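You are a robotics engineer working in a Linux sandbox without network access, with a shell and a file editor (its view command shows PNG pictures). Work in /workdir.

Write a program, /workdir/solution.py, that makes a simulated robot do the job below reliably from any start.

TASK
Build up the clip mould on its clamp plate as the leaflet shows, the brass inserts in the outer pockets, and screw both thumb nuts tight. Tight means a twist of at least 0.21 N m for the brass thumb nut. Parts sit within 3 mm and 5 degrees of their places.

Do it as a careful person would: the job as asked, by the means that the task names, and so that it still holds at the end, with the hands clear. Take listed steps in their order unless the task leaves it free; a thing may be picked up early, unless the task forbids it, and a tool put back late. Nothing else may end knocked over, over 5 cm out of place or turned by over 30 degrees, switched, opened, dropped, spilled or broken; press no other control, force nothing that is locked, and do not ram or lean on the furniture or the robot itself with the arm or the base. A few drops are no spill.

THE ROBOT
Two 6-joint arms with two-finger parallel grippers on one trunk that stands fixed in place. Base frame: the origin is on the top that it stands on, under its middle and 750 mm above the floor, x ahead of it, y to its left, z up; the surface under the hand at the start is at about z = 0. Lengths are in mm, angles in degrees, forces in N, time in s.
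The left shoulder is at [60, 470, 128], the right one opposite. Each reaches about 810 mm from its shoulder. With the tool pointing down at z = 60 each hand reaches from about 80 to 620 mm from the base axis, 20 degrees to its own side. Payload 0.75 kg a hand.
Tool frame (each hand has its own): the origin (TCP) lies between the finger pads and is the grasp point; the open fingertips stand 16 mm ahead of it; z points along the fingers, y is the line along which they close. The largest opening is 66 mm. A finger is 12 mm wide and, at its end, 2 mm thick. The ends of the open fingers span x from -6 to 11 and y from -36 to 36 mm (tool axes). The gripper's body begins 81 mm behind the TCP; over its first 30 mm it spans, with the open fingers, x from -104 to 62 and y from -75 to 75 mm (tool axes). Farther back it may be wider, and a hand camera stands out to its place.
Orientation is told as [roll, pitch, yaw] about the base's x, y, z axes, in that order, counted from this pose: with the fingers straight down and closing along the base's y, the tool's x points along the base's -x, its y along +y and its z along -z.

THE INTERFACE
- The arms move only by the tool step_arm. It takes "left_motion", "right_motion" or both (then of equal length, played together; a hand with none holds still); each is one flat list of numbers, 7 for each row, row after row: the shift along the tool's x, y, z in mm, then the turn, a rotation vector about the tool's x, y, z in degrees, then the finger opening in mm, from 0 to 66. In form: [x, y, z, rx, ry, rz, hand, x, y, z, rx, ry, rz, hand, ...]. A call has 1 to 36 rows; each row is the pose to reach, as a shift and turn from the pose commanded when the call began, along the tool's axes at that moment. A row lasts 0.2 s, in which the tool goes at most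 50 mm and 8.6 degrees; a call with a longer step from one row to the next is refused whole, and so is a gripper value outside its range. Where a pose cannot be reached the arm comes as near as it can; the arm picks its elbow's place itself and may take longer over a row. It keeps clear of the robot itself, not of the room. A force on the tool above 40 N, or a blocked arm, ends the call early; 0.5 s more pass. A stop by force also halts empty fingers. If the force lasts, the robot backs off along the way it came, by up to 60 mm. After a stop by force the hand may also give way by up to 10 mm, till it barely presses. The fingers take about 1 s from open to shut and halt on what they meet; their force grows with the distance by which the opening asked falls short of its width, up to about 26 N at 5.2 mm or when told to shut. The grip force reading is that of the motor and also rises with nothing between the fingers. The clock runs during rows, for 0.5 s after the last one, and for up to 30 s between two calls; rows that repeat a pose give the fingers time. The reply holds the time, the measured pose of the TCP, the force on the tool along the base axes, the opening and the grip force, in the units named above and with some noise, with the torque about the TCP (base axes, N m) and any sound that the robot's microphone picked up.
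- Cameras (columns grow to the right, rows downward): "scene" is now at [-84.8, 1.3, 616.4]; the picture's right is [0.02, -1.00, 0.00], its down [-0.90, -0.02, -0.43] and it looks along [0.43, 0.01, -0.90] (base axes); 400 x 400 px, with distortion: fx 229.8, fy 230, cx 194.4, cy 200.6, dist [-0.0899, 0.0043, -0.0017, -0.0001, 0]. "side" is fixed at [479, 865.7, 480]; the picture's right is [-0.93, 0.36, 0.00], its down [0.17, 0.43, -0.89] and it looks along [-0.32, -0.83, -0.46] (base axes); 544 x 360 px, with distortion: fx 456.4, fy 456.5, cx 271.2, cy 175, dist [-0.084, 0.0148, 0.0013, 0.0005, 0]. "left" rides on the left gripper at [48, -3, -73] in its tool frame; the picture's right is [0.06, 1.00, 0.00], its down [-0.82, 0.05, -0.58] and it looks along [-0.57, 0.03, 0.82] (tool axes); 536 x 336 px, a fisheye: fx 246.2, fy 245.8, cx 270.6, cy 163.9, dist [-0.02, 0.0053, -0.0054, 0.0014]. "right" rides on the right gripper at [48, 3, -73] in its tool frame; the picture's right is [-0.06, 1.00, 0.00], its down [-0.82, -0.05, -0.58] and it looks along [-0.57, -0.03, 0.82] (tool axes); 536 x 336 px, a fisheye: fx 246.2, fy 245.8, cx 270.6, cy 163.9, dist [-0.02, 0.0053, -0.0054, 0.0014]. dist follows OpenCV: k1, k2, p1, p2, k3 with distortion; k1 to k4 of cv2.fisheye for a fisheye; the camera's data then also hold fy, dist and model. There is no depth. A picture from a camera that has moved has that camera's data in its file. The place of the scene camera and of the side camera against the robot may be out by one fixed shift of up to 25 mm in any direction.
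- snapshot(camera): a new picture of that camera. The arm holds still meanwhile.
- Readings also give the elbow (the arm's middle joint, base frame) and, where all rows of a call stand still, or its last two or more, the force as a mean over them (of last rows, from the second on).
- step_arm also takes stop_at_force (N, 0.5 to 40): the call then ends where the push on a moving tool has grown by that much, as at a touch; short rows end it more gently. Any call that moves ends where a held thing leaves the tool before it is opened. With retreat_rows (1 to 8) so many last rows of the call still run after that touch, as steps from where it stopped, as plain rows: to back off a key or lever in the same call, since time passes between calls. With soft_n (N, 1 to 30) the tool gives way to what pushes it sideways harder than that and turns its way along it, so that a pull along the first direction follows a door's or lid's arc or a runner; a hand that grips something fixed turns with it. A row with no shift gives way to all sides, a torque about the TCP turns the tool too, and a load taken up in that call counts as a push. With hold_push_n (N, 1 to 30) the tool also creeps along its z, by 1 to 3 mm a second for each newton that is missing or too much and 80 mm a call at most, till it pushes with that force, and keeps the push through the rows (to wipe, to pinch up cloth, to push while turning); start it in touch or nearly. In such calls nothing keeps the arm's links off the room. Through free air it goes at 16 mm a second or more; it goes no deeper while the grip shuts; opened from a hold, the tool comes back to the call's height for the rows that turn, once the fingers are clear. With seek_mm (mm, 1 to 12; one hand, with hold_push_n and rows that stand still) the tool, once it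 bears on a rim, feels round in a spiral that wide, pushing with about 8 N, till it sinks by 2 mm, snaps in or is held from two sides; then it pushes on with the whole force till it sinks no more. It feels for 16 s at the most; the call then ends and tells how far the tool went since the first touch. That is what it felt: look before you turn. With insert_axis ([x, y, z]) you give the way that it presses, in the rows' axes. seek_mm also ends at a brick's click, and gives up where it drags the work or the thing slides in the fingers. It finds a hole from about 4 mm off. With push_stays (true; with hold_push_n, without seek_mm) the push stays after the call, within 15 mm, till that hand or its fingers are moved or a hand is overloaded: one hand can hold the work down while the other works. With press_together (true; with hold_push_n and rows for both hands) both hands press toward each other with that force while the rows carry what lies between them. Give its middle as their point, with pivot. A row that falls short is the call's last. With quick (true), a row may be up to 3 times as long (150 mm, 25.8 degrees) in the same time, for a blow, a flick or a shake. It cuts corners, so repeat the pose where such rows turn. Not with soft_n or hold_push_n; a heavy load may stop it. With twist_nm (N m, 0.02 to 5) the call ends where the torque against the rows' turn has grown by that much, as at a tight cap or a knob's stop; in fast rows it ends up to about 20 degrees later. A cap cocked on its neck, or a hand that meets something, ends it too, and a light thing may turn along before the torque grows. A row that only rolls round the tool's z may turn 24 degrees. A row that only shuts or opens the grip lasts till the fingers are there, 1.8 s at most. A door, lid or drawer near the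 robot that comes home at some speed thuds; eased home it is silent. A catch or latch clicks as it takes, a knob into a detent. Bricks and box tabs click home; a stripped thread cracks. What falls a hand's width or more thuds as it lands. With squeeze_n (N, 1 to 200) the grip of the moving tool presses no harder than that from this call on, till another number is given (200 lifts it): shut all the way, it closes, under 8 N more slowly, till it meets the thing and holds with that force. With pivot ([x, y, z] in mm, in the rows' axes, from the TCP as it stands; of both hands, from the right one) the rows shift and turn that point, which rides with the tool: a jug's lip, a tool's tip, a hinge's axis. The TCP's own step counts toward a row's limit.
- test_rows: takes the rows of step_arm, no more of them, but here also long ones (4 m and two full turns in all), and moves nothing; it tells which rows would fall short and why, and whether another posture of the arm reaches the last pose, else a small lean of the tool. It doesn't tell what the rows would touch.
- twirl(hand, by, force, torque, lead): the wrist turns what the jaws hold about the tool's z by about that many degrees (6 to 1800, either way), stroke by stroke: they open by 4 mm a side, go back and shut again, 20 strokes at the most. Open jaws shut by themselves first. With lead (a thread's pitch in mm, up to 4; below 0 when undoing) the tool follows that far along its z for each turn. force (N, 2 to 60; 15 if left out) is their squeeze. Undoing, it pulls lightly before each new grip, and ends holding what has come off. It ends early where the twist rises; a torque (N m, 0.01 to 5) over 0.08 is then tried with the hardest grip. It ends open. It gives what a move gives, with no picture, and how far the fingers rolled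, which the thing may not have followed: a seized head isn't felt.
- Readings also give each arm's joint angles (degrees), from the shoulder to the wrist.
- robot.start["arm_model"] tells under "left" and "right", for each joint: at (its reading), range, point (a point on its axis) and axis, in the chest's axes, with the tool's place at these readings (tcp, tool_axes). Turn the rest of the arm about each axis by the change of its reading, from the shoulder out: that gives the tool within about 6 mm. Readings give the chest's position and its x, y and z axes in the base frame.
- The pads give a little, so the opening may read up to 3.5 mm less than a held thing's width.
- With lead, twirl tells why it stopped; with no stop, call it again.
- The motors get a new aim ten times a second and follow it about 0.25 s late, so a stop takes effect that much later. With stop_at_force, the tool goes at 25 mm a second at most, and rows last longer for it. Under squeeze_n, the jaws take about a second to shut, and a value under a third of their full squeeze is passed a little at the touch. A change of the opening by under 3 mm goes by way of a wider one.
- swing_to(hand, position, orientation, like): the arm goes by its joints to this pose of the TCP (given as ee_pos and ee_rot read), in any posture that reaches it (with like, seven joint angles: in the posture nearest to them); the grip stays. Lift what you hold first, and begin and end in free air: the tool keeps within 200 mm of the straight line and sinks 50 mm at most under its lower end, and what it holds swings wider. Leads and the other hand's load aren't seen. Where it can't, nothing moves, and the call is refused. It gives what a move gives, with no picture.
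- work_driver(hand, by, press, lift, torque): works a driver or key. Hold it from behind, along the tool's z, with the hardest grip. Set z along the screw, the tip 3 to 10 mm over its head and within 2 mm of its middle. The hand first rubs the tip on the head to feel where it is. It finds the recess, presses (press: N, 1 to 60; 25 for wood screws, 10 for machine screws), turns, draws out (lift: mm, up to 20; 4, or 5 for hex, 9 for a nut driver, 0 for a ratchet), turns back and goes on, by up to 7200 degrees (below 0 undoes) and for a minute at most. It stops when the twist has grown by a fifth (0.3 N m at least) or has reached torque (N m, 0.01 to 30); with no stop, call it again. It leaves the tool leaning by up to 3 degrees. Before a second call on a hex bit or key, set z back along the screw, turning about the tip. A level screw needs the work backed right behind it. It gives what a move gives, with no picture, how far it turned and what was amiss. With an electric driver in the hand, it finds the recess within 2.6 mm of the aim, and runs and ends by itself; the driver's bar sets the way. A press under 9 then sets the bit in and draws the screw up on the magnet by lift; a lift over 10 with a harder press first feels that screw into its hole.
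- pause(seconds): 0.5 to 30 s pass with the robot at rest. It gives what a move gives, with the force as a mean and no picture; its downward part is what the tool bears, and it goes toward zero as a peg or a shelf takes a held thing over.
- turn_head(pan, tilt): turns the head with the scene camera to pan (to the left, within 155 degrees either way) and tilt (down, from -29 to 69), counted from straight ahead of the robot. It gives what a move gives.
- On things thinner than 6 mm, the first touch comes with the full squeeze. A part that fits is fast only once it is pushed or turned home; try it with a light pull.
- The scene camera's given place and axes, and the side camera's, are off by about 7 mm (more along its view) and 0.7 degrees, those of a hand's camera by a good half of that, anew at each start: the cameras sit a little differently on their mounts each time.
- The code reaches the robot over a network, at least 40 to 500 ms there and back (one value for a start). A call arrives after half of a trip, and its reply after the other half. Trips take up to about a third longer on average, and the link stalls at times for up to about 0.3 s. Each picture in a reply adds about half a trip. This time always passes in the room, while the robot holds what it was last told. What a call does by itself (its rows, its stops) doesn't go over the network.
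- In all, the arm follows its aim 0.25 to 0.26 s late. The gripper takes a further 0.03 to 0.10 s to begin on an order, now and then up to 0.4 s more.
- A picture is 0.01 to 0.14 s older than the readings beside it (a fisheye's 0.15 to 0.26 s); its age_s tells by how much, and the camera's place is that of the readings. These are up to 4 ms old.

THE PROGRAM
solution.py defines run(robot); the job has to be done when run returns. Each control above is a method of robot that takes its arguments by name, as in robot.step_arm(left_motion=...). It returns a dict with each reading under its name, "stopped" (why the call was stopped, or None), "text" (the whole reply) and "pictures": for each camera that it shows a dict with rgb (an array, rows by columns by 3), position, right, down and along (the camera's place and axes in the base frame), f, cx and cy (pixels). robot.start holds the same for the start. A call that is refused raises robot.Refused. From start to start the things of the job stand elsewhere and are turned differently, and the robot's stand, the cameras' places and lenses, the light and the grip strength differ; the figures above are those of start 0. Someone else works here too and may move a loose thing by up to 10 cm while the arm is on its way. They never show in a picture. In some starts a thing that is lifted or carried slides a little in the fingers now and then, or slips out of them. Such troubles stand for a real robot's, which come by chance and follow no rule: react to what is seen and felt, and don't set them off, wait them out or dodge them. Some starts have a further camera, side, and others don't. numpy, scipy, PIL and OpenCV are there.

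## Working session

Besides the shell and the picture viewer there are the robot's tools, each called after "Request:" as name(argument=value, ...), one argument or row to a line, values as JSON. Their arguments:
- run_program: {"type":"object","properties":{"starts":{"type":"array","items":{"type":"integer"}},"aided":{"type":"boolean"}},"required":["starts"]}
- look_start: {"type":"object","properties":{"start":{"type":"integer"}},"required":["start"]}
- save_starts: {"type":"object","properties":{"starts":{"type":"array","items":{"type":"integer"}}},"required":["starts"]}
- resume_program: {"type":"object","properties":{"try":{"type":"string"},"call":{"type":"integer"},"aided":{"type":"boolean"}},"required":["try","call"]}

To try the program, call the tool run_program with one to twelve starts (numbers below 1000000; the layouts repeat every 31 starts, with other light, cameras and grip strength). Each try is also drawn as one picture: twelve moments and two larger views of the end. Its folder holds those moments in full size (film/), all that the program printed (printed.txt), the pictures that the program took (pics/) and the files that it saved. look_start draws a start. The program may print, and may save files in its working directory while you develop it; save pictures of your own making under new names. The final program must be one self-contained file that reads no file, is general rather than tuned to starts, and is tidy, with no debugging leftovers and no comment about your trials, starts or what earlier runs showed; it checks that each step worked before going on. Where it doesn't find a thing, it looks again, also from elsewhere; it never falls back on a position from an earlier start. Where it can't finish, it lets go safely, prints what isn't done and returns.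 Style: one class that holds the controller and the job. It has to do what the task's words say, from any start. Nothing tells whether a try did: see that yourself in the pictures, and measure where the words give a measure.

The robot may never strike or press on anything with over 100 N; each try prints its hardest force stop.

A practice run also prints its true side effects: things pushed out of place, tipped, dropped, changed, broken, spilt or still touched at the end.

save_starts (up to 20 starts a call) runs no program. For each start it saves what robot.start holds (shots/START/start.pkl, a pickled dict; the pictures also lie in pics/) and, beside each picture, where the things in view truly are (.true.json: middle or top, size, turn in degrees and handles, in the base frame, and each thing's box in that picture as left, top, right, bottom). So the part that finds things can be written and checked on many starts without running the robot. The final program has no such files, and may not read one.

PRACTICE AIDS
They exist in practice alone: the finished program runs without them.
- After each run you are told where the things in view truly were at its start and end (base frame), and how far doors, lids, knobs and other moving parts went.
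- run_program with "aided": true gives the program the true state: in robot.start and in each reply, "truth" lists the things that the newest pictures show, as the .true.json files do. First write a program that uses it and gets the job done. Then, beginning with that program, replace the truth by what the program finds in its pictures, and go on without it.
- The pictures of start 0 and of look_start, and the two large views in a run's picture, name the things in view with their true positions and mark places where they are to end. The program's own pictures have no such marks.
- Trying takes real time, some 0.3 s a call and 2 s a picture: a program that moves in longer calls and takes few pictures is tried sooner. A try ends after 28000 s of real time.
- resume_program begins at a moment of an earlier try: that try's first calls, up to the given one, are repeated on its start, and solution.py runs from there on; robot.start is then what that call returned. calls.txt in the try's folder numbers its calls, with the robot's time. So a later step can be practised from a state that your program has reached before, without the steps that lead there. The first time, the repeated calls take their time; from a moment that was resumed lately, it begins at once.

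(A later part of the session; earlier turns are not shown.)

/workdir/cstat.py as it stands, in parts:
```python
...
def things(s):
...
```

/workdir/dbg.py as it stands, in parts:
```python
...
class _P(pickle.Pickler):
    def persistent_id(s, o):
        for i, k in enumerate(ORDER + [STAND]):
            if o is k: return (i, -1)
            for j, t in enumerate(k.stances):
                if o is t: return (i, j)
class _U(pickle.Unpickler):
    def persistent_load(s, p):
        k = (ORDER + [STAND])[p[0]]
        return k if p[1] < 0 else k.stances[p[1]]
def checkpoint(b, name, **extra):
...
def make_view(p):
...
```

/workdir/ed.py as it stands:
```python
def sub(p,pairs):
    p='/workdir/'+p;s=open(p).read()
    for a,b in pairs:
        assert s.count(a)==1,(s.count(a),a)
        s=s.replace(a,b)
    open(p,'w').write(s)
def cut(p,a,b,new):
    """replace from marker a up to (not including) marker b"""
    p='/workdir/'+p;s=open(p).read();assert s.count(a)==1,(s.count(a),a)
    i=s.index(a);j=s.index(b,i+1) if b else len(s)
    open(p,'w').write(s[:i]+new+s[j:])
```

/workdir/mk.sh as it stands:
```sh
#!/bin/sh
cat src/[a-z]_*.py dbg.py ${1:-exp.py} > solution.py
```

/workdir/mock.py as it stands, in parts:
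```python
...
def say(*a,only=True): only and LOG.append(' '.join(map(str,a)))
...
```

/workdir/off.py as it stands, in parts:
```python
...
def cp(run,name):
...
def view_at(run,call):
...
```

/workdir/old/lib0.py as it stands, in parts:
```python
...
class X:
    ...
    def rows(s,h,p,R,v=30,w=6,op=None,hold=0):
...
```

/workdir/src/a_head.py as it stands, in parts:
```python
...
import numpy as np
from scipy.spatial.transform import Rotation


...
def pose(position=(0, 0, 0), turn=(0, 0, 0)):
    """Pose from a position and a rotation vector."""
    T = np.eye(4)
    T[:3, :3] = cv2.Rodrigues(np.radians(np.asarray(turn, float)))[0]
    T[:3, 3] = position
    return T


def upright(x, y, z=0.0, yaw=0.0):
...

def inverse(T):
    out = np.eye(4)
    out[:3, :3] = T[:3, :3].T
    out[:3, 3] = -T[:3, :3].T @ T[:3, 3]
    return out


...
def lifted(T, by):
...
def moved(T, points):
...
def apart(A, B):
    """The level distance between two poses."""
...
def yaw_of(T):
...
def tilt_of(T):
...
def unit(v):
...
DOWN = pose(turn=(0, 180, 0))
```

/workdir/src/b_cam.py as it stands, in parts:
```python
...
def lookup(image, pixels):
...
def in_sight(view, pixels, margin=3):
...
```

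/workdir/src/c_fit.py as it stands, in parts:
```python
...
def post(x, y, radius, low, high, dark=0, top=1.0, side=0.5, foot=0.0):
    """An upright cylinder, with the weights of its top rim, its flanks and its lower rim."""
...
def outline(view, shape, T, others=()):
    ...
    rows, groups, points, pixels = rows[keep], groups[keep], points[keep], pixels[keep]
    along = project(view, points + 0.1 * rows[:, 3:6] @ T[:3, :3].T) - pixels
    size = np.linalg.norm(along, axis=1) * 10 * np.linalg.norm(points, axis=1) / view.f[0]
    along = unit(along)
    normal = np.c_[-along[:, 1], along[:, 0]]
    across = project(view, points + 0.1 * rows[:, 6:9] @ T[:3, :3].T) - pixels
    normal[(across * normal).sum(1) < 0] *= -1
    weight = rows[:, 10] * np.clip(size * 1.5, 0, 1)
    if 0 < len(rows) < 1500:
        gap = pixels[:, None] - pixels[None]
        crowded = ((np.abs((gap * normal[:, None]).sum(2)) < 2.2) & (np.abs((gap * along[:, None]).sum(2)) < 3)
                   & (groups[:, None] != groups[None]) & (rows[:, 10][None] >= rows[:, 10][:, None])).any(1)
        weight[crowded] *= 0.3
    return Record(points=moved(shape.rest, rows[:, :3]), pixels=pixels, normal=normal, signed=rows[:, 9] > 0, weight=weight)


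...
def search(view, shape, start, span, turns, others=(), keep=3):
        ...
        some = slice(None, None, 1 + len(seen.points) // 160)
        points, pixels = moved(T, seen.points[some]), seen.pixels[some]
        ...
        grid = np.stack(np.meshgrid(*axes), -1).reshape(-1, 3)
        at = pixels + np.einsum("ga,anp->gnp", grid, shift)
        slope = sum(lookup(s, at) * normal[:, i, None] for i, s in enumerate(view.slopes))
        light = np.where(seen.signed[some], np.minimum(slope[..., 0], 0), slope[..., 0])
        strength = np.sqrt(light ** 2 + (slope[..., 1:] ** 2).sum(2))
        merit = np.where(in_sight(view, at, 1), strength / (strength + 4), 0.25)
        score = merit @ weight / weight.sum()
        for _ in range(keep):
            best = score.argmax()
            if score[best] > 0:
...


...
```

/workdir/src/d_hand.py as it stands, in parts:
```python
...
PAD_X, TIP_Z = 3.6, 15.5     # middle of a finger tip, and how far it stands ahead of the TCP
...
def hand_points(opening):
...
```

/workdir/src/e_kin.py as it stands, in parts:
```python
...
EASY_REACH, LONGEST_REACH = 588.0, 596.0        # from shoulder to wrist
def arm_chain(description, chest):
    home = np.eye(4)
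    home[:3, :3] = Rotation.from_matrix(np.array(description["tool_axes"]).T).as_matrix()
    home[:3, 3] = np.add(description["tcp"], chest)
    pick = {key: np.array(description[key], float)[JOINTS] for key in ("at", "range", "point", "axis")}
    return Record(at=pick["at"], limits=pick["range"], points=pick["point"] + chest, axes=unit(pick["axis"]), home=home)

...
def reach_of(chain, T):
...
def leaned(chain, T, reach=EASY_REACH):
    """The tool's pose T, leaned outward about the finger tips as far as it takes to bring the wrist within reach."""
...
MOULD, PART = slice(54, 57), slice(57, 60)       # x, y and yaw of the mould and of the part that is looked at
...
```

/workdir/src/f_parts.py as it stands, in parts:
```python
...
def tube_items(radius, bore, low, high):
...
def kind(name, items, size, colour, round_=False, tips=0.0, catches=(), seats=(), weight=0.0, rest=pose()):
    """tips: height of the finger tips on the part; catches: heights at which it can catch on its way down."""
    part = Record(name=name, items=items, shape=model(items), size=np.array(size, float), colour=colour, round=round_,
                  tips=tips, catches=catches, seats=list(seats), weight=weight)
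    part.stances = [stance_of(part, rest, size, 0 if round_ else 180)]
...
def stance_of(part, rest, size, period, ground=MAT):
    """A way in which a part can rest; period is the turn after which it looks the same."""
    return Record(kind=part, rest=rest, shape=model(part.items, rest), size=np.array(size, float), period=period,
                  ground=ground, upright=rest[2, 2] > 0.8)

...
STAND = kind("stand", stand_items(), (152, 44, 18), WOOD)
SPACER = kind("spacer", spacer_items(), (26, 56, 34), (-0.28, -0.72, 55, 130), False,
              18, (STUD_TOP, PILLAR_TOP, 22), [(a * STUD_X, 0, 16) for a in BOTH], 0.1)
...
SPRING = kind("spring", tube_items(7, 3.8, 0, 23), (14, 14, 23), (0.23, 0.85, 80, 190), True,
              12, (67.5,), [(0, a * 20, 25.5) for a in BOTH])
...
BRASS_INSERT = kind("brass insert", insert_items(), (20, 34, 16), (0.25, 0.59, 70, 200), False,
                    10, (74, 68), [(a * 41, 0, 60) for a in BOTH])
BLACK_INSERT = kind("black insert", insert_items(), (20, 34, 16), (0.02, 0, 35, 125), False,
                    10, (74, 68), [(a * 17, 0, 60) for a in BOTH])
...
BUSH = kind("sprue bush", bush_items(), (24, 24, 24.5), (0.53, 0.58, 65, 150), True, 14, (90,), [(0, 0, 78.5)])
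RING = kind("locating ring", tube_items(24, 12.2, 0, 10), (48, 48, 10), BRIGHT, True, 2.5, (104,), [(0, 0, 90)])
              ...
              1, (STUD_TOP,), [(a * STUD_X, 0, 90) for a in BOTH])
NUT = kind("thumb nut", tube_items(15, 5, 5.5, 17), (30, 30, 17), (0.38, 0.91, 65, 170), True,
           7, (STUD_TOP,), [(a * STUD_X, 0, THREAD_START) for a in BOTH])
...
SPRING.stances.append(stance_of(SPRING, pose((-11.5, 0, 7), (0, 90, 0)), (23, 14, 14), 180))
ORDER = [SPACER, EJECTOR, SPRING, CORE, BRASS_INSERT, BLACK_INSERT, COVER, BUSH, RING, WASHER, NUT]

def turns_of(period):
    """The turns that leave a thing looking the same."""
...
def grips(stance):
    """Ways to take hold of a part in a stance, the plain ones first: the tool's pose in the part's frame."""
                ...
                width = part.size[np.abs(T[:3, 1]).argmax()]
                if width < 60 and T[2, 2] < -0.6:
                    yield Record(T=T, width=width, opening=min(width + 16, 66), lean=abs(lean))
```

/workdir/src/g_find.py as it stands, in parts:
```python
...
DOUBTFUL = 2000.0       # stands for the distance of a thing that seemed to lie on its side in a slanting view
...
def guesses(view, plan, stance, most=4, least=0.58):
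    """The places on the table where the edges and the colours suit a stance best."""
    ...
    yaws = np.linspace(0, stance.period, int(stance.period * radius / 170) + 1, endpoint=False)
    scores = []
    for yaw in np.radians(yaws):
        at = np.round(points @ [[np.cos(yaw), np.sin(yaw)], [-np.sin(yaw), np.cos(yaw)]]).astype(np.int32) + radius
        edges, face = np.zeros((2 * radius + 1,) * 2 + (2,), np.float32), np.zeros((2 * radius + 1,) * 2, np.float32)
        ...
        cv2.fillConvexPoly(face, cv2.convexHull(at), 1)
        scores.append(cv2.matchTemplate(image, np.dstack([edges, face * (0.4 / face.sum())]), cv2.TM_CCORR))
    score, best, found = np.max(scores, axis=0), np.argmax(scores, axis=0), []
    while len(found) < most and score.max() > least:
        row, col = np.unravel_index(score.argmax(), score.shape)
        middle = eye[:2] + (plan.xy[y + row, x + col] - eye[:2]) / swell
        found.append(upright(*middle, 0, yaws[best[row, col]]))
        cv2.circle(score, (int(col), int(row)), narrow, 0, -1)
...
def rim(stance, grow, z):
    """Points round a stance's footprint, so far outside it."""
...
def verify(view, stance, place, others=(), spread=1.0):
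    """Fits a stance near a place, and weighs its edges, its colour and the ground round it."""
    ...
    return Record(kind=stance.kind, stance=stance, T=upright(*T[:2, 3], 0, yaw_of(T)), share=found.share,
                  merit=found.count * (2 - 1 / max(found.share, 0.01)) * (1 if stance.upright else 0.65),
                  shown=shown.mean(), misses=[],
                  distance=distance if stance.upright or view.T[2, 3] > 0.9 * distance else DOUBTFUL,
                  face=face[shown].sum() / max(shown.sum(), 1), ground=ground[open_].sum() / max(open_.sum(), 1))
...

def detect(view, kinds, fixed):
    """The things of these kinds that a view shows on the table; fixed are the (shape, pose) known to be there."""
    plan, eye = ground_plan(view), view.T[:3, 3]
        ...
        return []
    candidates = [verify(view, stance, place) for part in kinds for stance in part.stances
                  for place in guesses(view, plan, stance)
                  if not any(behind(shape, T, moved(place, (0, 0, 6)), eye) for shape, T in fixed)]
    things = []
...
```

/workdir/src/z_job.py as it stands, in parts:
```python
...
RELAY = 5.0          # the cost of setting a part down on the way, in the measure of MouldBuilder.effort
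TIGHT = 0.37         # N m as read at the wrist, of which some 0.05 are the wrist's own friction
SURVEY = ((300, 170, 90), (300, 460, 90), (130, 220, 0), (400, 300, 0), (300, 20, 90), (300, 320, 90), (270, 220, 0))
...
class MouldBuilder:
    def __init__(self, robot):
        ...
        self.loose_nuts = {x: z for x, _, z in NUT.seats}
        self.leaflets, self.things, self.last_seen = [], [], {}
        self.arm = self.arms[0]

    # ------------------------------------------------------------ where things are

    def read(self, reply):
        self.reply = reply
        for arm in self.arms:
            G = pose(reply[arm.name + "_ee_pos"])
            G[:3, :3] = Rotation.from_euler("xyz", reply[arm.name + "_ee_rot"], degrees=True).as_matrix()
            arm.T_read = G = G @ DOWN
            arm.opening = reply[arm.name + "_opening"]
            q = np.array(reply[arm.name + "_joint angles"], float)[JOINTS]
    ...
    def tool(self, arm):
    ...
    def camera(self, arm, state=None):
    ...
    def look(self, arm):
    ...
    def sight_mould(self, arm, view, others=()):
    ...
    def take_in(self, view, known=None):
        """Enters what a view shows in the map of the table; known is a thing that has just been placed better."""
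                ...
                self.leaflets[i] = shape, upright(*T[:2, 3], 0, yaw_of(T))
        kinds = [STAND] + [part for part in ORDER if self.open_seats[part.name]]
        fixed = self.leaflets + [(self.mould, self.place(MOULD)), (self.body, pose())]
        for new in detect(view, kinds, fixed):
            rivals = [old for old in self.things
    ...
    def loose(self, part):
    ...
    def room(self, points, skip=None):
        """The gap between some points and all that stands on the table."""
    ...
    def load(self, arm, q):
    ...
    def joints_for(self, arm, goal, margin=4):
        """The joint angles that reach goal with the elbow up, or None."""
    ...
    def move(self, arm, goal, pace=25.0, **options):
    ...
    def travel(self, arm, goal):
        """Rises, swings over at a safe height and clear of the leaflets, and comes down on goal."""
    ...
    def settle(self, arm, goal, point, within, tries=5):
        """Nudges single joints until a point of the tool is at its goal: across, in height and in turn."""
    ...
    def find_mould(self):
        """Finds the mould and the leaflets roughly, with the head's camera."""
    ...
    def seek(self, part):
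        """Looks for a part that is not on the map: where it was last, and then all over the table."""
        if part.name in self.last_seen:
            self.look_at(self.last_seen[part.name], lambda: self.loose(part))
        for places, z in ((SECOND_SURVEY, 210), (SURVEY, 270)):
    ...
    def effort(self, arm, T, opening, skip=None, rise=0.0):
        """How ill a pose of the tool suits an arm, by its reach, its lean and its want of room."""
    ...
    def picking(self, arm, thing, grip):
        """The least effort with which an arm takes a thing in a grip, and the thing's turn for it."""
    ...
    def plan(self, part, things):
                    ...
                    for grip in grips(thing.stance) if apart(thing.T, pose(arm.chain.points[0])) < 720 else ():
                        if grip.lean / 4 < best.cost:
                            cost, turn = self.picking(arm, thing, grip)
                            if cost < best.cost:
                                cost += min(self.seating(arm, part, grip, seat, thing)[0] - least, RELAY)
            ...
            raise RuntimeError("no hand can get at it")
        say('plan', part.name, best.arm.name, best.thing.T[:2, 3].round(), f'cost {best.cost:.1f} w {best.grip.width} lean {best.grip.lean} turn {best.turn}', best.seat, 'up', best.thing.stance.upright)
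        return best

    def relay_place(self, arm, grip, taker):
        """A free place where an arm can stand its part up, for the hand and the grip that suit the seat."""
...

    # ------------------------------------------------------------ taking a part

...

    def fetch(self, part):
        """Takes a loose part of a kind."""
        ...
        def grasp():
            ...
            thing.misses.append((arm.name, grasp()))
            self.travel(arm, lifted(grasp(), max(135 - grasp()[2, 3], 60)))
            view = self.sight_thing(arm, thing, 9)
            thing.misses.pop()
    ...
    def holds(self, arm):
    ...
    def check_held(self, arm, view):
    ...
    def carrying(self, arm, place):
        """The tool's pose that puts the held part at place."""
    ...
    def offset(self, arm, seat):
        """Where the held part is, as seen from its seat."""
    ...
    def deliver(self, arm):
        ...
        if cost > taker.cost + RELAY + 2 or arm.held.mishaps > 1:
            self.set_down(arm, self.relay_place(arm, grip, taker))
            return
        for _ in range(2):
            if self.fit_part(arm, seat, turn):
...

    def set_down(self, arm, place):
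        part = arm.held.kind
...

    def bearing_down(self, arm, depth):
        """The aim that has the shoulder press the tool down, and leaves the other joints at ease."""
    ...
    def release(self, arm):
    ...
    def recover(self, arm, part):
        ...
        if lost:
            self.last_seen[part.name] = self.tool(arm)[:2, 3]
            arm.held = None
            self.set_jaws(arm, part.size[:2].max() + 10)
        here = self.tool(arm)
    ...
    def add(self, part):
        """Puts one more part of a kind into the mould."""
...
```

View /workdir/v/a.png

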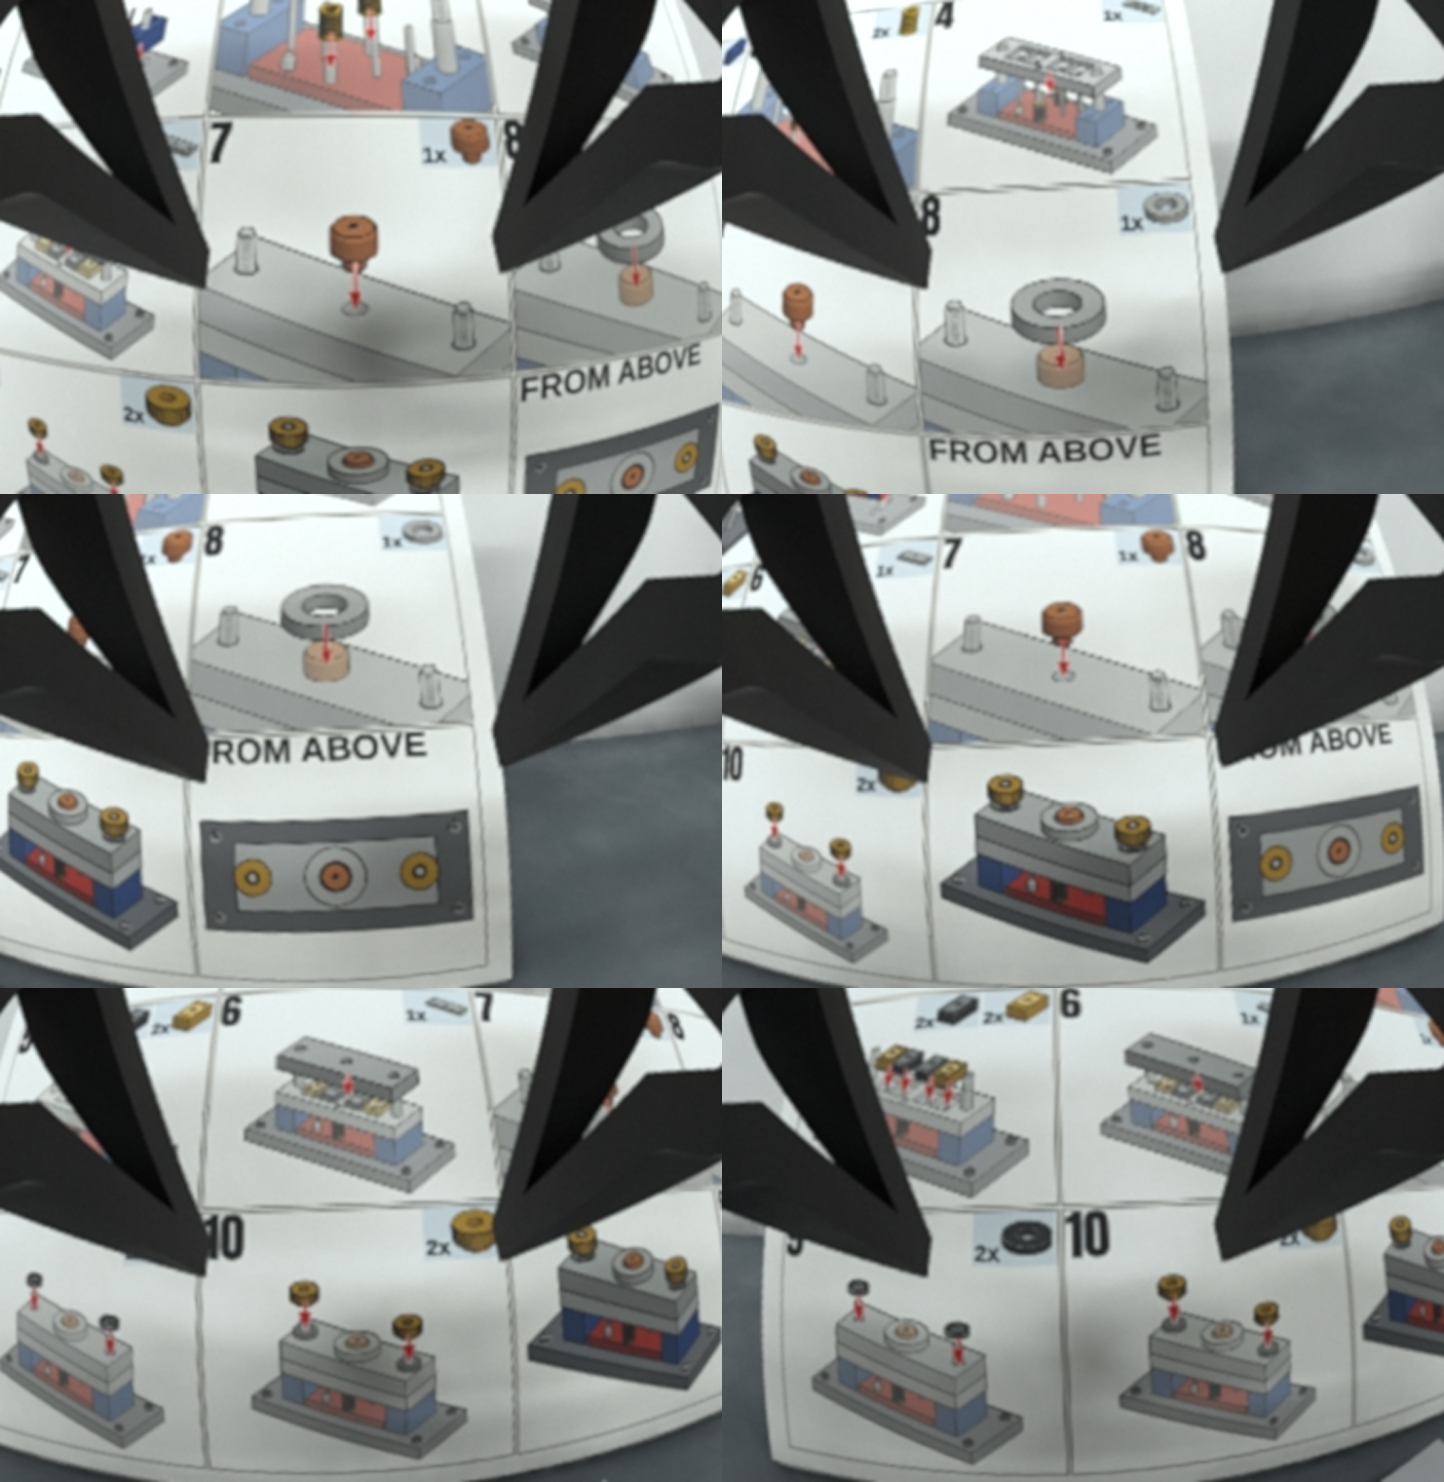

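```bash
cd /workdir && cat > /tmp/e2.py <<'E'
from ed import *
sub('src/a_head.py',[('from scipy.spatial.transform import Rotation\n',''),
('''def inverse(T):''','''def from_axes(position, axes):
    """Pose from a position and three axes that are only roughly square to each other."""
    T = pose(position)
    u, _, vt = np.linalg.svd(np.array(axes, float).T)
    T[:3, :3] = u @ vt
    return T


def inverse(T):''')])
sub('src/b_cam.py',[('''    T = np.eye(4)
    u, _, vt = np.linalg.svd(np.array([picture["right"], picture["down"], picture["along"]], float).T)
    T[:3, :3], T[:3, 3] = u @ vt, picture["position"]
''','''    T = from_axes(picture["position"], [picture["right"], picture["down"], picture["along"]])
''')])
sub('src/e_kin.py',[('''    home = np.eye(4)
    home[:3, :3] = Rotation.from_matrix(np.array(description["tool_axes"]).T).as_matrix()
    home[:3, 3] = np.add(description["tcp"], chest)
''','''    home = from_axes(np.add(description["tcp"], chest), description["tool_axes"])
''')])
sub('src/z_job.py',[('''            G = pose(reply[arm.name + "_ee_pos"])
            G[:3, :3] = Rotation.from_euler("xyz", reply[arm.name + "_ee_rot"], degrees=True).as_matrix()
            arm.T_read = G = G @ DOWN
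''','''            roll, pitch, yaw = reply[arm.name + "_ee_rot"]
            G = upright(*reply[arm.name + "_ee_pos"], yaw) @ pose(turn=(0, pitch, 0)) @ pose(turn=(roll, 0, 0)) @ DOWN
            arm.T_read = G
'''),
('''        kinds = [STAND] + [part for part in ORDER if self.open_seats[part.name]]
''','''        stances = STAND.stances + [stance for part in ORDER if self.open_seats[part.name]
                                   for stance in part.stances + part.tumbles * (part.name in self.gone_missing)]
'''),
('for new in detect(view, kinds, fixed):','for new in detect(view, stances, fixed):'),
('self.leaflets, self.things, self.last_seen = [], [], {}','self.leaflets, self.things, self.last_seen, self.gone_missing = [], [], {}, set()'),
('''        if part.name in self.last_seen:
''','''        self.gone_missing.add(part.name)
        if part.name in self.last_seen:
'''),
('''            self.last_seen[part.name] = self.tool(arm)[:2, 3]
''','''            self.last_seen[part.name] = self.tool(arm)[:2, 3]
            self.gone_missing.add(part.name)
'''),
])
sub('src/g_find.py',[('''def detect(view, kinds, fixed):
    """The things of these kinds that''','''def detect(view, stances, fixed):
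    """The things in these stances that'''),
('''    candidates = [verify(view, stance, place) for part in kinds for stance in part.stances
                  for place in guesses(view, plan, stance)
''','''    candidates = [verify(view, stance, place) for stance in stances for place in guesses(view, plan, stance)
''')])
sub('src/f_parts.py',[('seats=list(seats), weight=weight)','seats=list(seats), weight=weight, tumbles=[])'),
('''ORDER = [SPACER''','''for fallen in (SPACER, BRASS_INSERT, BLACK_INSERT):
    fallen.tumbles += [stance_of(fallen, pose((-fallen.size[2] / 2, 0, fallen.size[0] / 2), (0, 90, 0)), fallen.size[[2, 1, 0]], 180),
                       stance_of(fallen, pose((0, fallen.size[2] / 2, fallen.size[1] / 2), (90, 0, 0)), fallen.size[[0, 2, 1]], 180)]
ORDER = [SPACER''')])
sub('src/c_fit.py',[('''        at = pixels + np.einsum("ga,anp->gnp", grid, shift)
        slope = sum(lookup(s, at) * normal[:, i, None] for i, s in enumerate(view.slopes))
        light = np.where(seen.signed[some], np.minimum(slope[..., 0], 0), slope[..., 0])
        strength = np.sqrt(light ** 2 + (slope[..., 1:] ** 2).sum(2))
        merit = np.where(in_sight(view, at, 1), strength / (strength + 4), 0.25)
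        score = merit @ weight / weight.sum()
''','''        score = np.zeros(len(grid))
        for first in range(0, len(grid), 1000):
            at = pixels + np.tensordot(grid[first:first + 1000], shift, 1)
            slope = sum(lookup(s, at) * normal[:, i, None] for i, s in enumerate(view.slopes))
            light = np.where(seen.signed[some], np.minimum(slope[..., 0], 0), slope[..., 0])
            strength = np.sqrt(light ** 2 + slope[..., 1] ** 2 + slope[..., 2] ** 2)
            merit = np.where(in_sight(view, at, 1), strength / (strength + 4), 0.25)
            score[first:first + 1000] = merit @ weight / weight.sum()
''')])
for f in ('dbg.py','off.py'):
    s=open('/workdir/'+f).read()
    s=s.replace("for j, t in enumerate(k.stances):","for j, t in enumerate(k.stances + k.tumbles):").replace("k.stances[p[1]]","(k.stances + k.tumbles)[p[1]]")
    open('/workdir/'+f,'w').write(s)
E
PYTHONPATH=. python /tmp/e2.py; grep -n "Rotation" src/*.py; python - <<'E'
from off import *
from scipy.spatial.transform import Rotation
r=[10,-20,130]
print(np.abs((upright(0,0,0,r[2])@pose(turn=(0,r[1],0))@pose(turn=(r[0],0,0)))[:3,:3]-Rotation.from_euler('xyz',r,degrees=True).as_matrix()).max())
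for k in (SPACER,BRASS_INSERT,BUSH,SPRING):
    for st in k.stances+k.tumbles:
        print(k.name,st.size,moved(st.rest,[st.shape.low,st.shape.high]).round(1).tolist(),[(g.width,g.lean,moved(g.T,(PAD_X,0,TIP_Z)).round().tolist()) for g in grips(st)][:3])
E
time python mock.py 0 6 7 4
```

```text
4.440892098500626e-16
spacer [26. 56. 34.] [[-13.0, -28.0, 0.0], [13.0, 28.0, 34.0]] [(56.0, 0, [0.0, 0.0, 18.0]), (26.0, 0, [0.0, 0.0, 18.0]), (56.0, 12, [-1.0, 0.0, 18.0])]
spacer [34. 56. 26.] [[-17.0, -28.0, 26.0], [17.0, 28.0, 0.0]] [(56.0, 45, [3.0, 0.0, 19.0])]
spacer [26. 34. 56.] [[-13.0, 17.0, 0.0], [13.0, -17.0, 56.0]] [(26.0, 45, [0.0, -3.0, 19.0])]
brass insert [20. 34. 16.] [[-10.0, -17.0, 0.0], [10.0, 17.0, 16.0]] [(34.0, 0, [0.0, 0.0, 10.0]), (20.0, 0, [0.0, 0.0, 10.0]), (34.0, 12, [-1.0, 0.0, 10.0])]
brass insert [16. 34. 20.] [[-8.0, -17.0, 20.0], [8.0, 17.0, 0.0]] [(34.0, 45, [3.0, 0.0, 11.0])]
brass insert [20. 16. 34.] [[-10.0, 8.0, 0.0], [10.0, -8.0, 34.0]] [(20.0, 45, [0.0, -3.0, 11.0])]
sprue bush [24.  24.  24.5] [[-12.0, -12.0, 0.0], [12.0, 12.0, 23.0]] [(24.0, 0, [0.0, 0.0, 14.0]), (24.0, 12, [-1.0, 0.0, 14.0]), (24.0, 12, [1.0, 0.0, 14.0])]
sprue bush [24.5 24.  24. ] [[-12.2, -12.0, 24.0], [10.8, 12.0, 0.0]] [(24.0, 45, [3.0, 0.0, 15.0]), (24.0, 45, [3.0, 0.0, 15.0])]
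spring [14. 14. 23.] [[-7.0, -7.0, 0.0], [7.0, 7.0, 23.0]] [(14.0, 0, [0.0, 0.0, 12.0]), (14.0, 12, [-1.0, 0.0, 12.0]), (14.0, 12, [1.0, 0.0, 12.0])]
spring [23. 14. 14.] [[-11.5, -7.0, 14.0], [11.5, 7.0, 0.0]] [(14.0, 45, [2.0, 0.0, 13.0])]
0 ok mould [278.  -2.] calls 370 looks 153 relays 3 35s
6 ok mould [214. -48.] calls 360 looks 149 relays 2 39s
     plan spring left [ 76. -15.] cost 4.2 w 14.0 lean 12 turn 150 (0, 20, 25.5) up True
     plan spring left [508. 148.] cost 25.3 w 14.0 lean 45 turn 330 (0, -20, 25.5) up True
     plan thumb nut right [ 104. -345.] cost 6.3 w 30.0 lean 12 turn 330 (66.0, 0, 104.5) up True
7 FAILED mould [293.   1.] calls 228 looks 125 relays 1 21s
     MISHAP RuntimeError('no hand can get at it')
4 ok mould [280. 102.] calls 399 looks 161 relays 5 41s
The mould is built up and both thumb nuts are tight.
Gave up: it is nowhere to be seen. Not in place: 1 x sprue bush, 1 x locating ring, 2 x washer, 2 x thumb nut. Thumb nuts not tight: 2.
The mould is built up and both thumb nuts are tight.
The mould is built up and both thumb nuts are tight.
real	1m20.096s
user	2m14.730s
sys	0m0.407s
```

```bash
cd /workdir && tail -8 v/mock7.txt; python - <<'E'
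import json,glob
for t in json.load(open('shots/7/pics/000_scene.true.json'))['things']: print(t)
E
python - <<'E'
from off import *
b=cp('022_start7','map')
print([(t.kind.name,t.T[:2,3].round(),round(yaw_of(t.T)),t.stance.upright) for t in b.things], b.state[MOULD],[(T[:2,3],yaw_of(T)) for s,T in b.leaflets])
th=b.loose(BUSH)[0]
for arm in b.arms:
  for g in grips(th.stance):
    T=leaned(arm.chain,th.T@th.stance.rest@g.T)
    h=hand_points(round(g.opening));p=moved(T,h)
    print(arm.name,T[:3,2],T[:3,0],reach_of(arm.chain,T),b.room(p,th),p[h[:,2]<-60,2].min(),b.joints_for(arm,T,-100),b.picking(arm,th,g))
print(b.arms[0].chain.limits)
E
```

```text
at 8.0 [-0. -0.  4.  0. -0. -0.]
down [-0. -0. -4.  0. -0. -0.]
in hand [-0. -0.  0. -0. -0.  0.] 0.90 0.30 n 99 2
seen False [-0. -0. -4.  0. -0. -0.]
inspect cover plate 0.90 99 [0. 0. 0. 0. 0. 0.]
===== sprue bush
MISHAP RuntimeError('no hand can get at it')
END LookupError('it is nowhere to be seen'){'name': 'blue spacer block', 'centre': [86.0, 269.0, 17.0], 'size': [26.0, 56.0, 34.0], 'yaw': -129.0, 'tilt': 0, 'foot_top_z': [0.0, 34.0], 'box': [78, 213, 107, 240]}
{'name': 'yellow return spring', 'centre': [277.0, 409.0, 12.0], 'size': [14.0, 14.0, 23.0], 'yaw': -119.0, 'tilt': 0, 'foot_top_z': [0.0, 23.0], 'box': [58, 152, 68, 162]}
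{'name': 'thick black washer', 'centre': [402.0, -179.0, 16.0], 'size': [26.0, 26.0, 5.0], 'yaw': -61.0, 'tilt': 0, 'foot_top_z': [13.0, 18.0], 'box': [270, 133, 280, 141]}
{'name': 'blue spacer block', 'centre': [231.0, 251.0, 17.0], 'size': [26.0, 56.0, 34.0], 'yaw': 21.0, 'tilt': 0, 'foot_top_z': [0.0, 34.0], 'box': [100, 165, 126, 185]}
{'name': 'yellow return spring', 'centre': [310.0, 255.0, 12.0], 'size': [14.0, 14.0, 23.0], 'yaw': -76.0, 'tilt': 0, 'foot_top_z': [0.0, 23.0], 'box': [115, 147, 122, 156]}
{'name': 'thick black washer', 'centre': [453.0, -270.0, 16.0], 'size': [26.0, 26.0, 5.0], 'yaw': -61.0, 'tilt': 0, 'foot_top_z': [13.0, 18.0], 'box': [299, 123, 309, 131]}
{'name': 'red ejector plate', 'centre': [34.0, 133.0, 29.0], 'size': [100.0, 56.0, 58.0], 'yaw': -72.0, 'tilt': 0, 'foot_top_z': [0.0, 58.0], 'box': [120, 239, 169, 273]}
{'name': 'pocketed core plate', 'centre': [432.0, 224.0, 9.0], 'size': [160.0, 56.0, 18.0], 'yaw': -93.0, 'tilt': 0, 'foot_top_z': [0.0, 18.0], 'box': [110, 107, 167, 133]}
{'name': 'brass core insert', 'centre': [225.0, -206.0, 8.0], 'size': [20.0, 34.0, 16.0], 'yaw': -96.0, 'tilt': 0, 'foot_top_z': [0.0, 16.0], 'box': [283, 187, 293, 202]}
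{'name': 'black core insert', 'centre': [305.0, -152.0, 8.0], 'size': [20.0, 34.0, 16.0], 'yaw': -111.0, 'tilt': 0, 'foot_top_z': [0.0, 16.0], 'box': [260, 158, 273, 174]}
{'name': 'black core insert', 'centre': [173.0, -161.0, 8.0], 'size': [20.0, 34.0, 16.0], 'yaw': -87.0, 'tilt': 0, 'foot_top_z': [0.0, 16.0], 'box': [266, 203, 277, 219]}
{'name': 'brass core insert', 'centre': [199.0, -259.0, 8.0], 'size': [20.0, 34.0, 16.0], 'yaw': -98.0, 'tilt': 0, 'foot_top_z': [0.0, 16.0], 'box': [304, 198, 314, 213]}
{'name': 'cavity cover plate', 'centre': [431.0, 44.0, 11.0], 'size': [160.0, 56.0, 22.0], 'yaw': 88.0, 'tilt': 0, 'foot_top_z': [0.0, 22.0], 'box': [170, 112, 227, 137]}
{'name': 'copper sprue bush', 'centre': [195.0, -9.0, 12.0], 'size': [24.0, 24.0, 24.0], 'yaw': 89.0, 'tilt': 90, 'foot_top_z': [-2.0, 26.0], 'box': [206, 192, 216, 204]}
{'name': 'steel locating ring', 'centre': [372.0, -100.0, 5.0], 'size': [48.0, 48.0, 10.0], 'yaw': -24.0, 'tilt': 0, 'foot_top_z': [0.0, 10.0], 'box': [238, 138, 256, 154]}
{'name': 'brass thumb nut', 'centre': [334.0, -358.0, 9.0], 'size': [30.0, 30.0, 17.0], 'yaw': 84.0, 'tilt': 0, 'foot_top_z': [0.0, 17.0], 'box': [332, 158, 345, 170]}
[('ejector plate', array([ 27., 136.]), 108, True), ('black insert', array([ 166., -167.]), 95, True), ('core plate', array([424., 229.]), 87, True), ('cover plate', array([423.,  50.]), 88, True), ('spacer', array([ 77., 272.]), 51, True), ('spring', array([303., 259.]), 0, True), ('spacer', array([225., 254.]), 21, True), ('spring', array([270., 413.]), 0, True), ('thumb nut', array([ 328., -356.]), 0, True), ('black insert', array([ 300., -150.]), 67, True), ('brass insert', array([ 221., -205.]), 84, True), ('brass insert', array([ 194., -259.]), 82, True), ('thumb nut', array([ 273., -312.]),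 0, True), ('stand', array([ 425., -221.]), 119, True), ('washer', array([ 450., -267.]), 0, True), ('washer', array([ 400., -177.]), 0, True), ('locating ring', array([365., -98.]), 0, True), ('sprue bush', array([189.,  -6.]), -180, False)] [260.01   1.98  89.77] [(array([521.26, -49.41]), 4.159359189506199)]
left [ 0.71  0.   -0.71] [0.71 0.   0.71] 479.1479720441518 -21.82878425849305 14.757716446627576 [ 92.92  37.31  86.72 -45.67  66.17 -61.8 ] (inf, 0)
left [ 0.71  0.   -0.71] [-0.71 -0.   -0.71] 479.1613857497189 -11.570716162333984 24.798632739476503 [ 92.3   36.69  86.71 -45.62  66.15 117.3 ] (inf, 0)
right [ 0.71  0.   -0.71] [0.71 0.   0.71] 464.53840153619143 -21.82878425849305 14.757716446627576 [ 92.96  35.21  91.39 -49.06  66.05 -61.61] (inf, 0)
right [ 0.71  0.   -0.71] [-0.71 -0.   -0.71] 464.656911753852 -11.570716162333984 24.798632739476503 [ 92.32  34.56  91.38 -49.01  66.02 117.45] (inf, 0)
[[-175.  175.]
 [-104.   70.]
 [   2.  178.]
 [-175.  175.]
 [-105.  126.]
 [-175.  175.]]
```

```bash
cd /workdir && cat > /tmp/e3.py <<'E'
from ed import *
sub('src/f_parts.py',[('''                if width < 60 and T[2, 2] < -0.6:
                    yield Record(T=T, width=width, opening=min(width + 16, 66), lean=abs(lean))
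''','''                if width < 60 and abs(T[2, 1]) < 0.5:
                    yield Record(T=T, width=width, opening=min(width + 16, 66), lean=abs(lean),
                                 quarters=landing(part, T)[0].quarters)


def landing(part, T):
    """The most upright stance in which a part can be set down from a grip, and the part's pose in it."""
    options = [(stance, stance.rest @ upright(0, 0, 0, turn)) for stance in part.stances + part.tumbles for turn in (0, 180)]
    return next(((stance, rest) for stance, rest in options if (rest @ T)[2, 2] < -0.6), options[0])
'''),
('''    """A way in which a part can rest; period is the turn after which it looks the same."""''',
 '''    """A way in which a part can rest, some quarter turns from upright; after period it looks the same again."""'''),
('ground=ground, upright=rest[2, 2] > 0.8)','ground=ground, quarters=round(1 - rest[2, 2]))'),
('''for fallen in (SPACER,''','''BUSH.tumbles.append(stance_of(BUSH, pose((0, 0, 24.5), (0, 180, 0)), BUSH.size, 0))
NUT.tumbles.append(stance_of(NUT, pose((-11, 0, 15), (0, 90, 0)), (17, 30, 30), 360))
for fallen in (SPACER,'''),
('tube_items(15, 5, 5.5, 17), (30','tube_items(15, 5, 5.5, 17) + post(0, 0, 10, 0, 5.5, top=0, foot=0.5), (30'),
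])
sub('src/g_find.py',[('(1 if stance.upright else 0.65)','(0.65 if stance.quarters else 1)'),
('distance=distance if stance.upright or view.T[2, 3] > 0.9 * distance else DOUBTFUL','distance=DOUBTFUL if stance.quarters and view.T[2, 3] < 0.9 * distance else distance')])
sub('src/z_job.py',[("'up', best.thing.stance.upright)","'q', best.thing.stance.quarters, best.grip.quarters)"),
('''                        if grip.lean / 4 < best.cost:
                            cost, turn = self.picking(arm, thing, grip)
''','''                        if grip.lean / 4 + grip.quarters * RIGHTING < best.cost:
                            cost, turn = self.picking(arm, thing, grip)
                            cost += grip.quarters * RIGHTING
'''),
('''TIGHT = 0.37 ''','''RIGHTING = 25.0      # the cost of each quarter turn that a fallen part still needs after that
TIGHT = 0.37 '''),
('''            self.travel(arm, lifted(grasp(), max(135 - grasp()[2, 3], 60)))
''','''            self.travel(arm, self.aiming_at(arm, grasp()))
'''),
('''    def fetch(self, part):''','''    def aiming_at(self, arm, grasp):
        """A pose above a grasp from which the tool points at it, as steeply as the arm's reach allows."""
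        tips, axis = moved(grasp, (0, 0, TIP_Z)), unit(np.cross(grasp[:3, 2], (0, 0, -1)))
        for share in (1, 0.7, 0.4, 0):
            T = pose(tips, axis * share * tilt_of(grasp)) @ pose(-tips) @ grasp
            T = T @ pose((0, 0, max(135 - T[2, 3], 60) / T[2, 2]))
            if reach_of(arm.chain, T) < LONGEST_REACH:
                break
        return T

    def fetch(self, part):'''),
('''            self.set_down(arm, self.relay_place(arm, grip, taker))
            return
''','''            self.set_down(arm, [(taker.arm, taker.grip)])
            return
'''),
('''        arm = self.arm
        if self.holds(arm):
            grip = Record(T=self.carrying(arm, pose()), width=arm.held.width, opening=arm.held.width + 10)
            self.set_down(arm, self.relay_place(arm, grip, Record(arm=arm, grip=grip)))
        arm.held = None
''','''        if self.holds(self.arm):
            self.set_down(self.arm, [])
        self.arm.held = None
'''),
])
cut('src/z_job.py','    def relay_place(','    # ------------------------------------------------------------ taking a part','''    def free_place(self, arm, stance, rest, takers):
        """A place where an arm can leave its part in a stance, for one of some (arm, grip) to take it from."""
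        grip, spots, options = rest @ self.carrying(arm, pose()), [], []
        for x in range(120, 460, 20):
            for y in range(-320, 380, 20):
                far = [np.linalg.norm((x, y) - other.chain.points[0, :2]) for other, _ in [(arm, None)] + takers]
                far = max(far[0], min(far[1:], default=0))
                if far < 620:
                    room = self.room(np.array([(x, y, 8.0)]) + rim(RING.stances[0], 0, 0))
                    cost = max(far - 520, 0) / 10 + (30 - room) / 3 + apart(pose((x, y, 0)), self.tool(arm)) / 500
                    spots.append((cost, x, y))
        tried = []
        for _, x, y in sorted(spots):
            if len(tried) < 8 + 16 * (not options) and all(np.hypot(x - a, y - b) > 30 for a, b in tried):
                tried.append((x, y))
                for yaw in range(0, 360, 30):
                    place = upright(x, y, 0, yaw)
                    room = self.room(moved(place, np.vstack([rim(stance, grow, 8) for grow in (0, -0.3 * stance.size[1])])))
                    cost = self.effort(arm, place @ grip, arm.held.width + 10, rise=20) if room > 10 else np.inf
                    if cost < min(options, default=[np.inf])[0]:
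                        cost += min((self.effort(other, upright(x, y, 0, yaw + turn) @ stance.rest @ hold.T, hold.opening)
                                     for other, hold in takers for turn in turns_of(stance.period or 180)), default=0)
                        options += [(cost + (30 - room) / 5, x, y, yaw)] * int(cost < np.inf)
        if not options:
            raise RuntimeError("there is no room to set it down")
        say('relay', np.array(min(options)), stance.quarters)
        return upright(*min(options)[1:3], 0, min(options)[3])

''')
cut('src/z_job.py','    def set_down(','    def bearing_down(','''    def set_down(self, arm, takers):
        """Leaves the held part on the table, as upright as the grip allows."""
        part = arm.held.kind
        stance, rest = landing(part, self.carrying(arm, pose()))
        if stance.quarters and takers:
            takers = [(other, grip) for other in self.arms for grip in grips(stance) if grip.quarters < stance.quarters]
        place = self.free_place(arm, stance, rest, takers) @ rest
        self.travel(arm, self.carrying(arm, lifted(place, 70)))
        arm.held.seen = True
        self.check_held(arm, self.look(arm))
        self.move(arm, self.carrying(arm, lifted(place, 6)), 12)
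        self.settle(arm, leaned(arm.chain, self.carrying(arm, lifted(place, 6)), LONGEST_REACH), (0, 0, TIP_Z), (3, 3, 1))
        self.move(arm, self.carrying(arm, lifted(place, -3)), 3, free=False)
        say('set down', self.offset(arm, place))
        place = self.camera(arm) @ arm.held.T @ inverse(rest)
        self.release(arm)
        self.things.append(Record(kind=part, stance=stance, T=upright(*place[:2, 3], 0, yaw_of(place)),
                                  distance=250, misses=[]))

''')
E
PYTHONPATH=. python /tmp/e3.py; grep -n "\.upright" src/*.py *.py; time python mock.py 7 6 0 4; grep -A12 "= sprue" v/mock7.txt | grep -E "plan|relay|held"; grep -E "plan sprue|relay" v/mock7.txt
```

```text
solution.py:800:                  merit=found.count * (2 - 1 / max(found.share, 0.01)) * (1 if stance.upright else 0.65),
solution.py:802:                  distance=distance if stance.upright or view.T[2, 3] > 0.9 * distance else DOUBTFUL,
solution.py:1355:        say('plan', part.name, best.arm.name, best.thing.T[:2, 3].round(), f'cost {best.cost:.1f} w {best.grip.width} lean {best.grip.lean} turn {best.turn}', best.seat, 'up', best.thing.stance.upright)
7 ok mould [293.   1.] calls 400 looks 161 relays 5 37s
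     plan sprue bush right [195.  -9.] cost 30.1 w 24.0 lean 0 turn 0 (0, 0, 78.5) q 1 1
     plan sprue bush right [140. -80.] cost 16.3 w 24.0 lean 45 turn 0 (0, 0, 78.5) q 1 0
6 ok mould [214. -48.] calls 360 looks 149 relays 2 36s
     plan spring left [ 76. -15.] cost 4.2 w 14.0 lean 12 turn 150 (0, 20, 25.5) q 0 0
     plan spring left [508. 148.] cost 25.3 w 14.0 lean 45 turn 330 (0, -20, 25.5) q 0 0
     plan thumb nut right [ 104. -345.] cost 6.3 w 30.0 lean 12 turn 330 (66.0, 0, 104.5) q 0 0
0 ok mould [278.  -2.] calls 370 looks 153 relays 3 30s
4 ok mould [280. 102.] calls 399 looks 161 relays 5 33s
The mould is built up and both thumb nuts are tight.
The mould is built up and both thumb nuts are tight.
The mould is built up and both thumb nuts are tight.
The mould is built up and both thumb nuts are tight.
plan sprue bush right [195.  -9.] cost 30.1 w 24.0 lean 0 turn 0 (0, 0, 78.5) q 1 1
plan sprue bush right [195.  -9.] cost 30.1 w 24.0 lean 0 turn 0 (0, 0, 78.5) q 1 1
held [-12.   -0.   21.6  -0.  -90.   -0. ] seating inf turn 0 best 5.4 left
relay [ 12.1 140.  -80.   90. ] 1
plan sprue bush right [140. -80.] cost 16.3 w 24.0 lean 45 turn 0 (0, 0, 78.5) q 1 0
plan sprue bush right [140. -80.] cost 16.3 w 24.0 lean 45 turn 0 (0, 0, 78.5) q 1 0
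relay [  1. 120.  40. 240.] 0
plan sprue bush right [195.  -9.] cost 30.1 w 24.0 lean 0 turn 0 (0, 0, 78.5) q 1 1
plan sprue bush right [195.  -9.] cost 30.1 w 24.0 lean 0 turn 0 (0, 0, 78.5) q 1 1
relay [ 12.1 140.  -80.   90. ] 1
plan sprue bush right [140. -80.] cost 16.3 w 24.0 lean 45 turn 0 (0, 0, 78.5) q 1 0
plan sprue bush right [140. -80.] cost 16.3 w 24.0 lean 45 turn 0 (0, 0, 78.5) q 1 0
relay [ 12.4 140.   40.   90. ] 0
plan sprue bush left [140.  40.] cost 0.0 w 24.0 lean 0 turn 180 (0, 0, 78.5) q 0 0
plan sprue bush left [140.  40.] cost 0.0 w 24.0 lean 0 turn 180 (0, 0, 78.5) q 0 0
relay [  0.9 140.    0.   90. ] 0
relay [  0.8 120.   40.   90. ] 0
real	1m10.978s
user	2m16.178s
sys	0m0.372s
```

```bash
cd /workdir && ./mk.sh && python - <<'E'
import resource
from off import *
print(resource.getrusage(0).ru_maxrss//1024)
st=pickle.load(open('shots/6/start.pkl','rb'))
class R: 
    start=st
    def turn_head(s,**k):pass
    def snapshot(s,camera):return st
b=MouldBuilder(R());print(resource.getrusage(0).ru_maxrss//1024)
b.park=lambda a:0
t=time.time();b.find_mould();print(resource.getrusage(0).ru_maxrss//1024,time.time()-t)
v=make_view(st['pictures']['left']);t=time.time();b.take_in(v);print(resource.getrusage(0).ru_maxrss//1024,time.time()-t)
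b=cp('022_start6','cover0');v=view_at('022_start6',416);t=time.time();print(b.sight_mould(b.arms[1],v),resource.getrusage(0).ru_maxrss//1024,time.time()-t)
E
```

```text
48
79
157 3.938718557357788
262 4.870355129241943
0.9380224154445468 262 0.13504648208618164
```

```bash
cd /workdir && cat > /tmp/e4.py <<'E'
from ed import *
sub('src/g_find.py',[('''    scores = []
    for yaw in np.radians(yaws):
''','''    score, best, found = np.zeros((height, width), np.float32), np.zeros((height, width)), []
    for yaw in np.radians(yaws):
'''),
('''        scores.append(cv2.matchTemplate(image, np.dstack([edges, face * (0.4 / face.sum())]), cv2.TM_CCORR))
    score, best, found = np.max(scores, axis=0), np.argmax(scores, axis=0), []
''','''        match = cv2.matchTemplate(image, np.dstack([edges, face * (0.4 / face.sum())]), cv2.TM_CCORR)
        best[match > score] = np.degrees(yaw)
        score = np.maximum(score, match)
'''),
('yaws[best[row, col]]','best[row, col]')])
sub('src/c_fit.py',[('''    if 0 < len(rows) < 1500:
        gap = pixels[:, None] - pixels[None]
        crowded = ((np.abs((gap * normal[:, None]).sum(2)) < 2.2) & (np.abs((gap * along[:, None]).sum(2)) < 3)
                   & (groups[:, None] != groups[None]) & (rows[:, 10][None] >= rows[:, 10][:, None])).any(1)
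        weight[crowded] *= 0.3
''','''    if 0 < len(rows) < 1500:
        near = [np.abs(way @ pixels.T - (way * pixels).sum(1, keepdims=True)) < limit for way, limit in ((normal, 2.2), (along, 3))]
        crowded = near[0] & near[1] & (groups[:, None] != groups[None]) & (rows[:, 10][None] >= rows[:, 10][:, None])
        weight[crowded.any(1)] *= 0.3
''')])
E
PYTHONPATH=. python /tmp/e4.py; ./mk.sh && python - <<'E'
import resource
from off import *
print(resource.getrusage(0).ru_maxrss//1024)
st=pickle.load(open('shots/6/start.pkl','rb'))
class R: 
    start=st
    def turn_head(s,**k):pass
    def snapshot(s,camera):return st
b=MouldBuilder(R());print(resource.getrusage(0).ru_maxrss//1024)
b.park=lambda a:0
t=time.time();b.find_mould();print(resource.getrusage(0).ru_maxrss//1024,time.time()-t,b.state[MOULD])
v=make_view(st['pictures']['left']);t=time.time();b.take_in(v);print(resource.getrusage(0).ru_maxrss//1024,time.time()-t,[(t.kind.name,t.T[:2,3].round()) for t in b.things])
b=cp('022_start6','cover0');v=view_at('022_start6',416);t=time.time();print(b.sight_mould(b.arms[1],v),resource.getrusage(0).ru_maxrss//1024,time.time()-t)
E
```

```text
48
79
80 3.342318296432495 [213.83 -47.73  89.67]
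113 4.402381181716919 [('core plate', array([363., 285.])), ('cover plate', array([357.,  24.])), ('stand', array([ 379., -289.])), ('black insert', array([ 350., -139.])), ('brass insert', array([ 286., -254.])), ('sprue bush', array([ 439., -160.])), ('spring', array([534., 147.]))]
0.9380224154445468 113 0.10932588577270508
```

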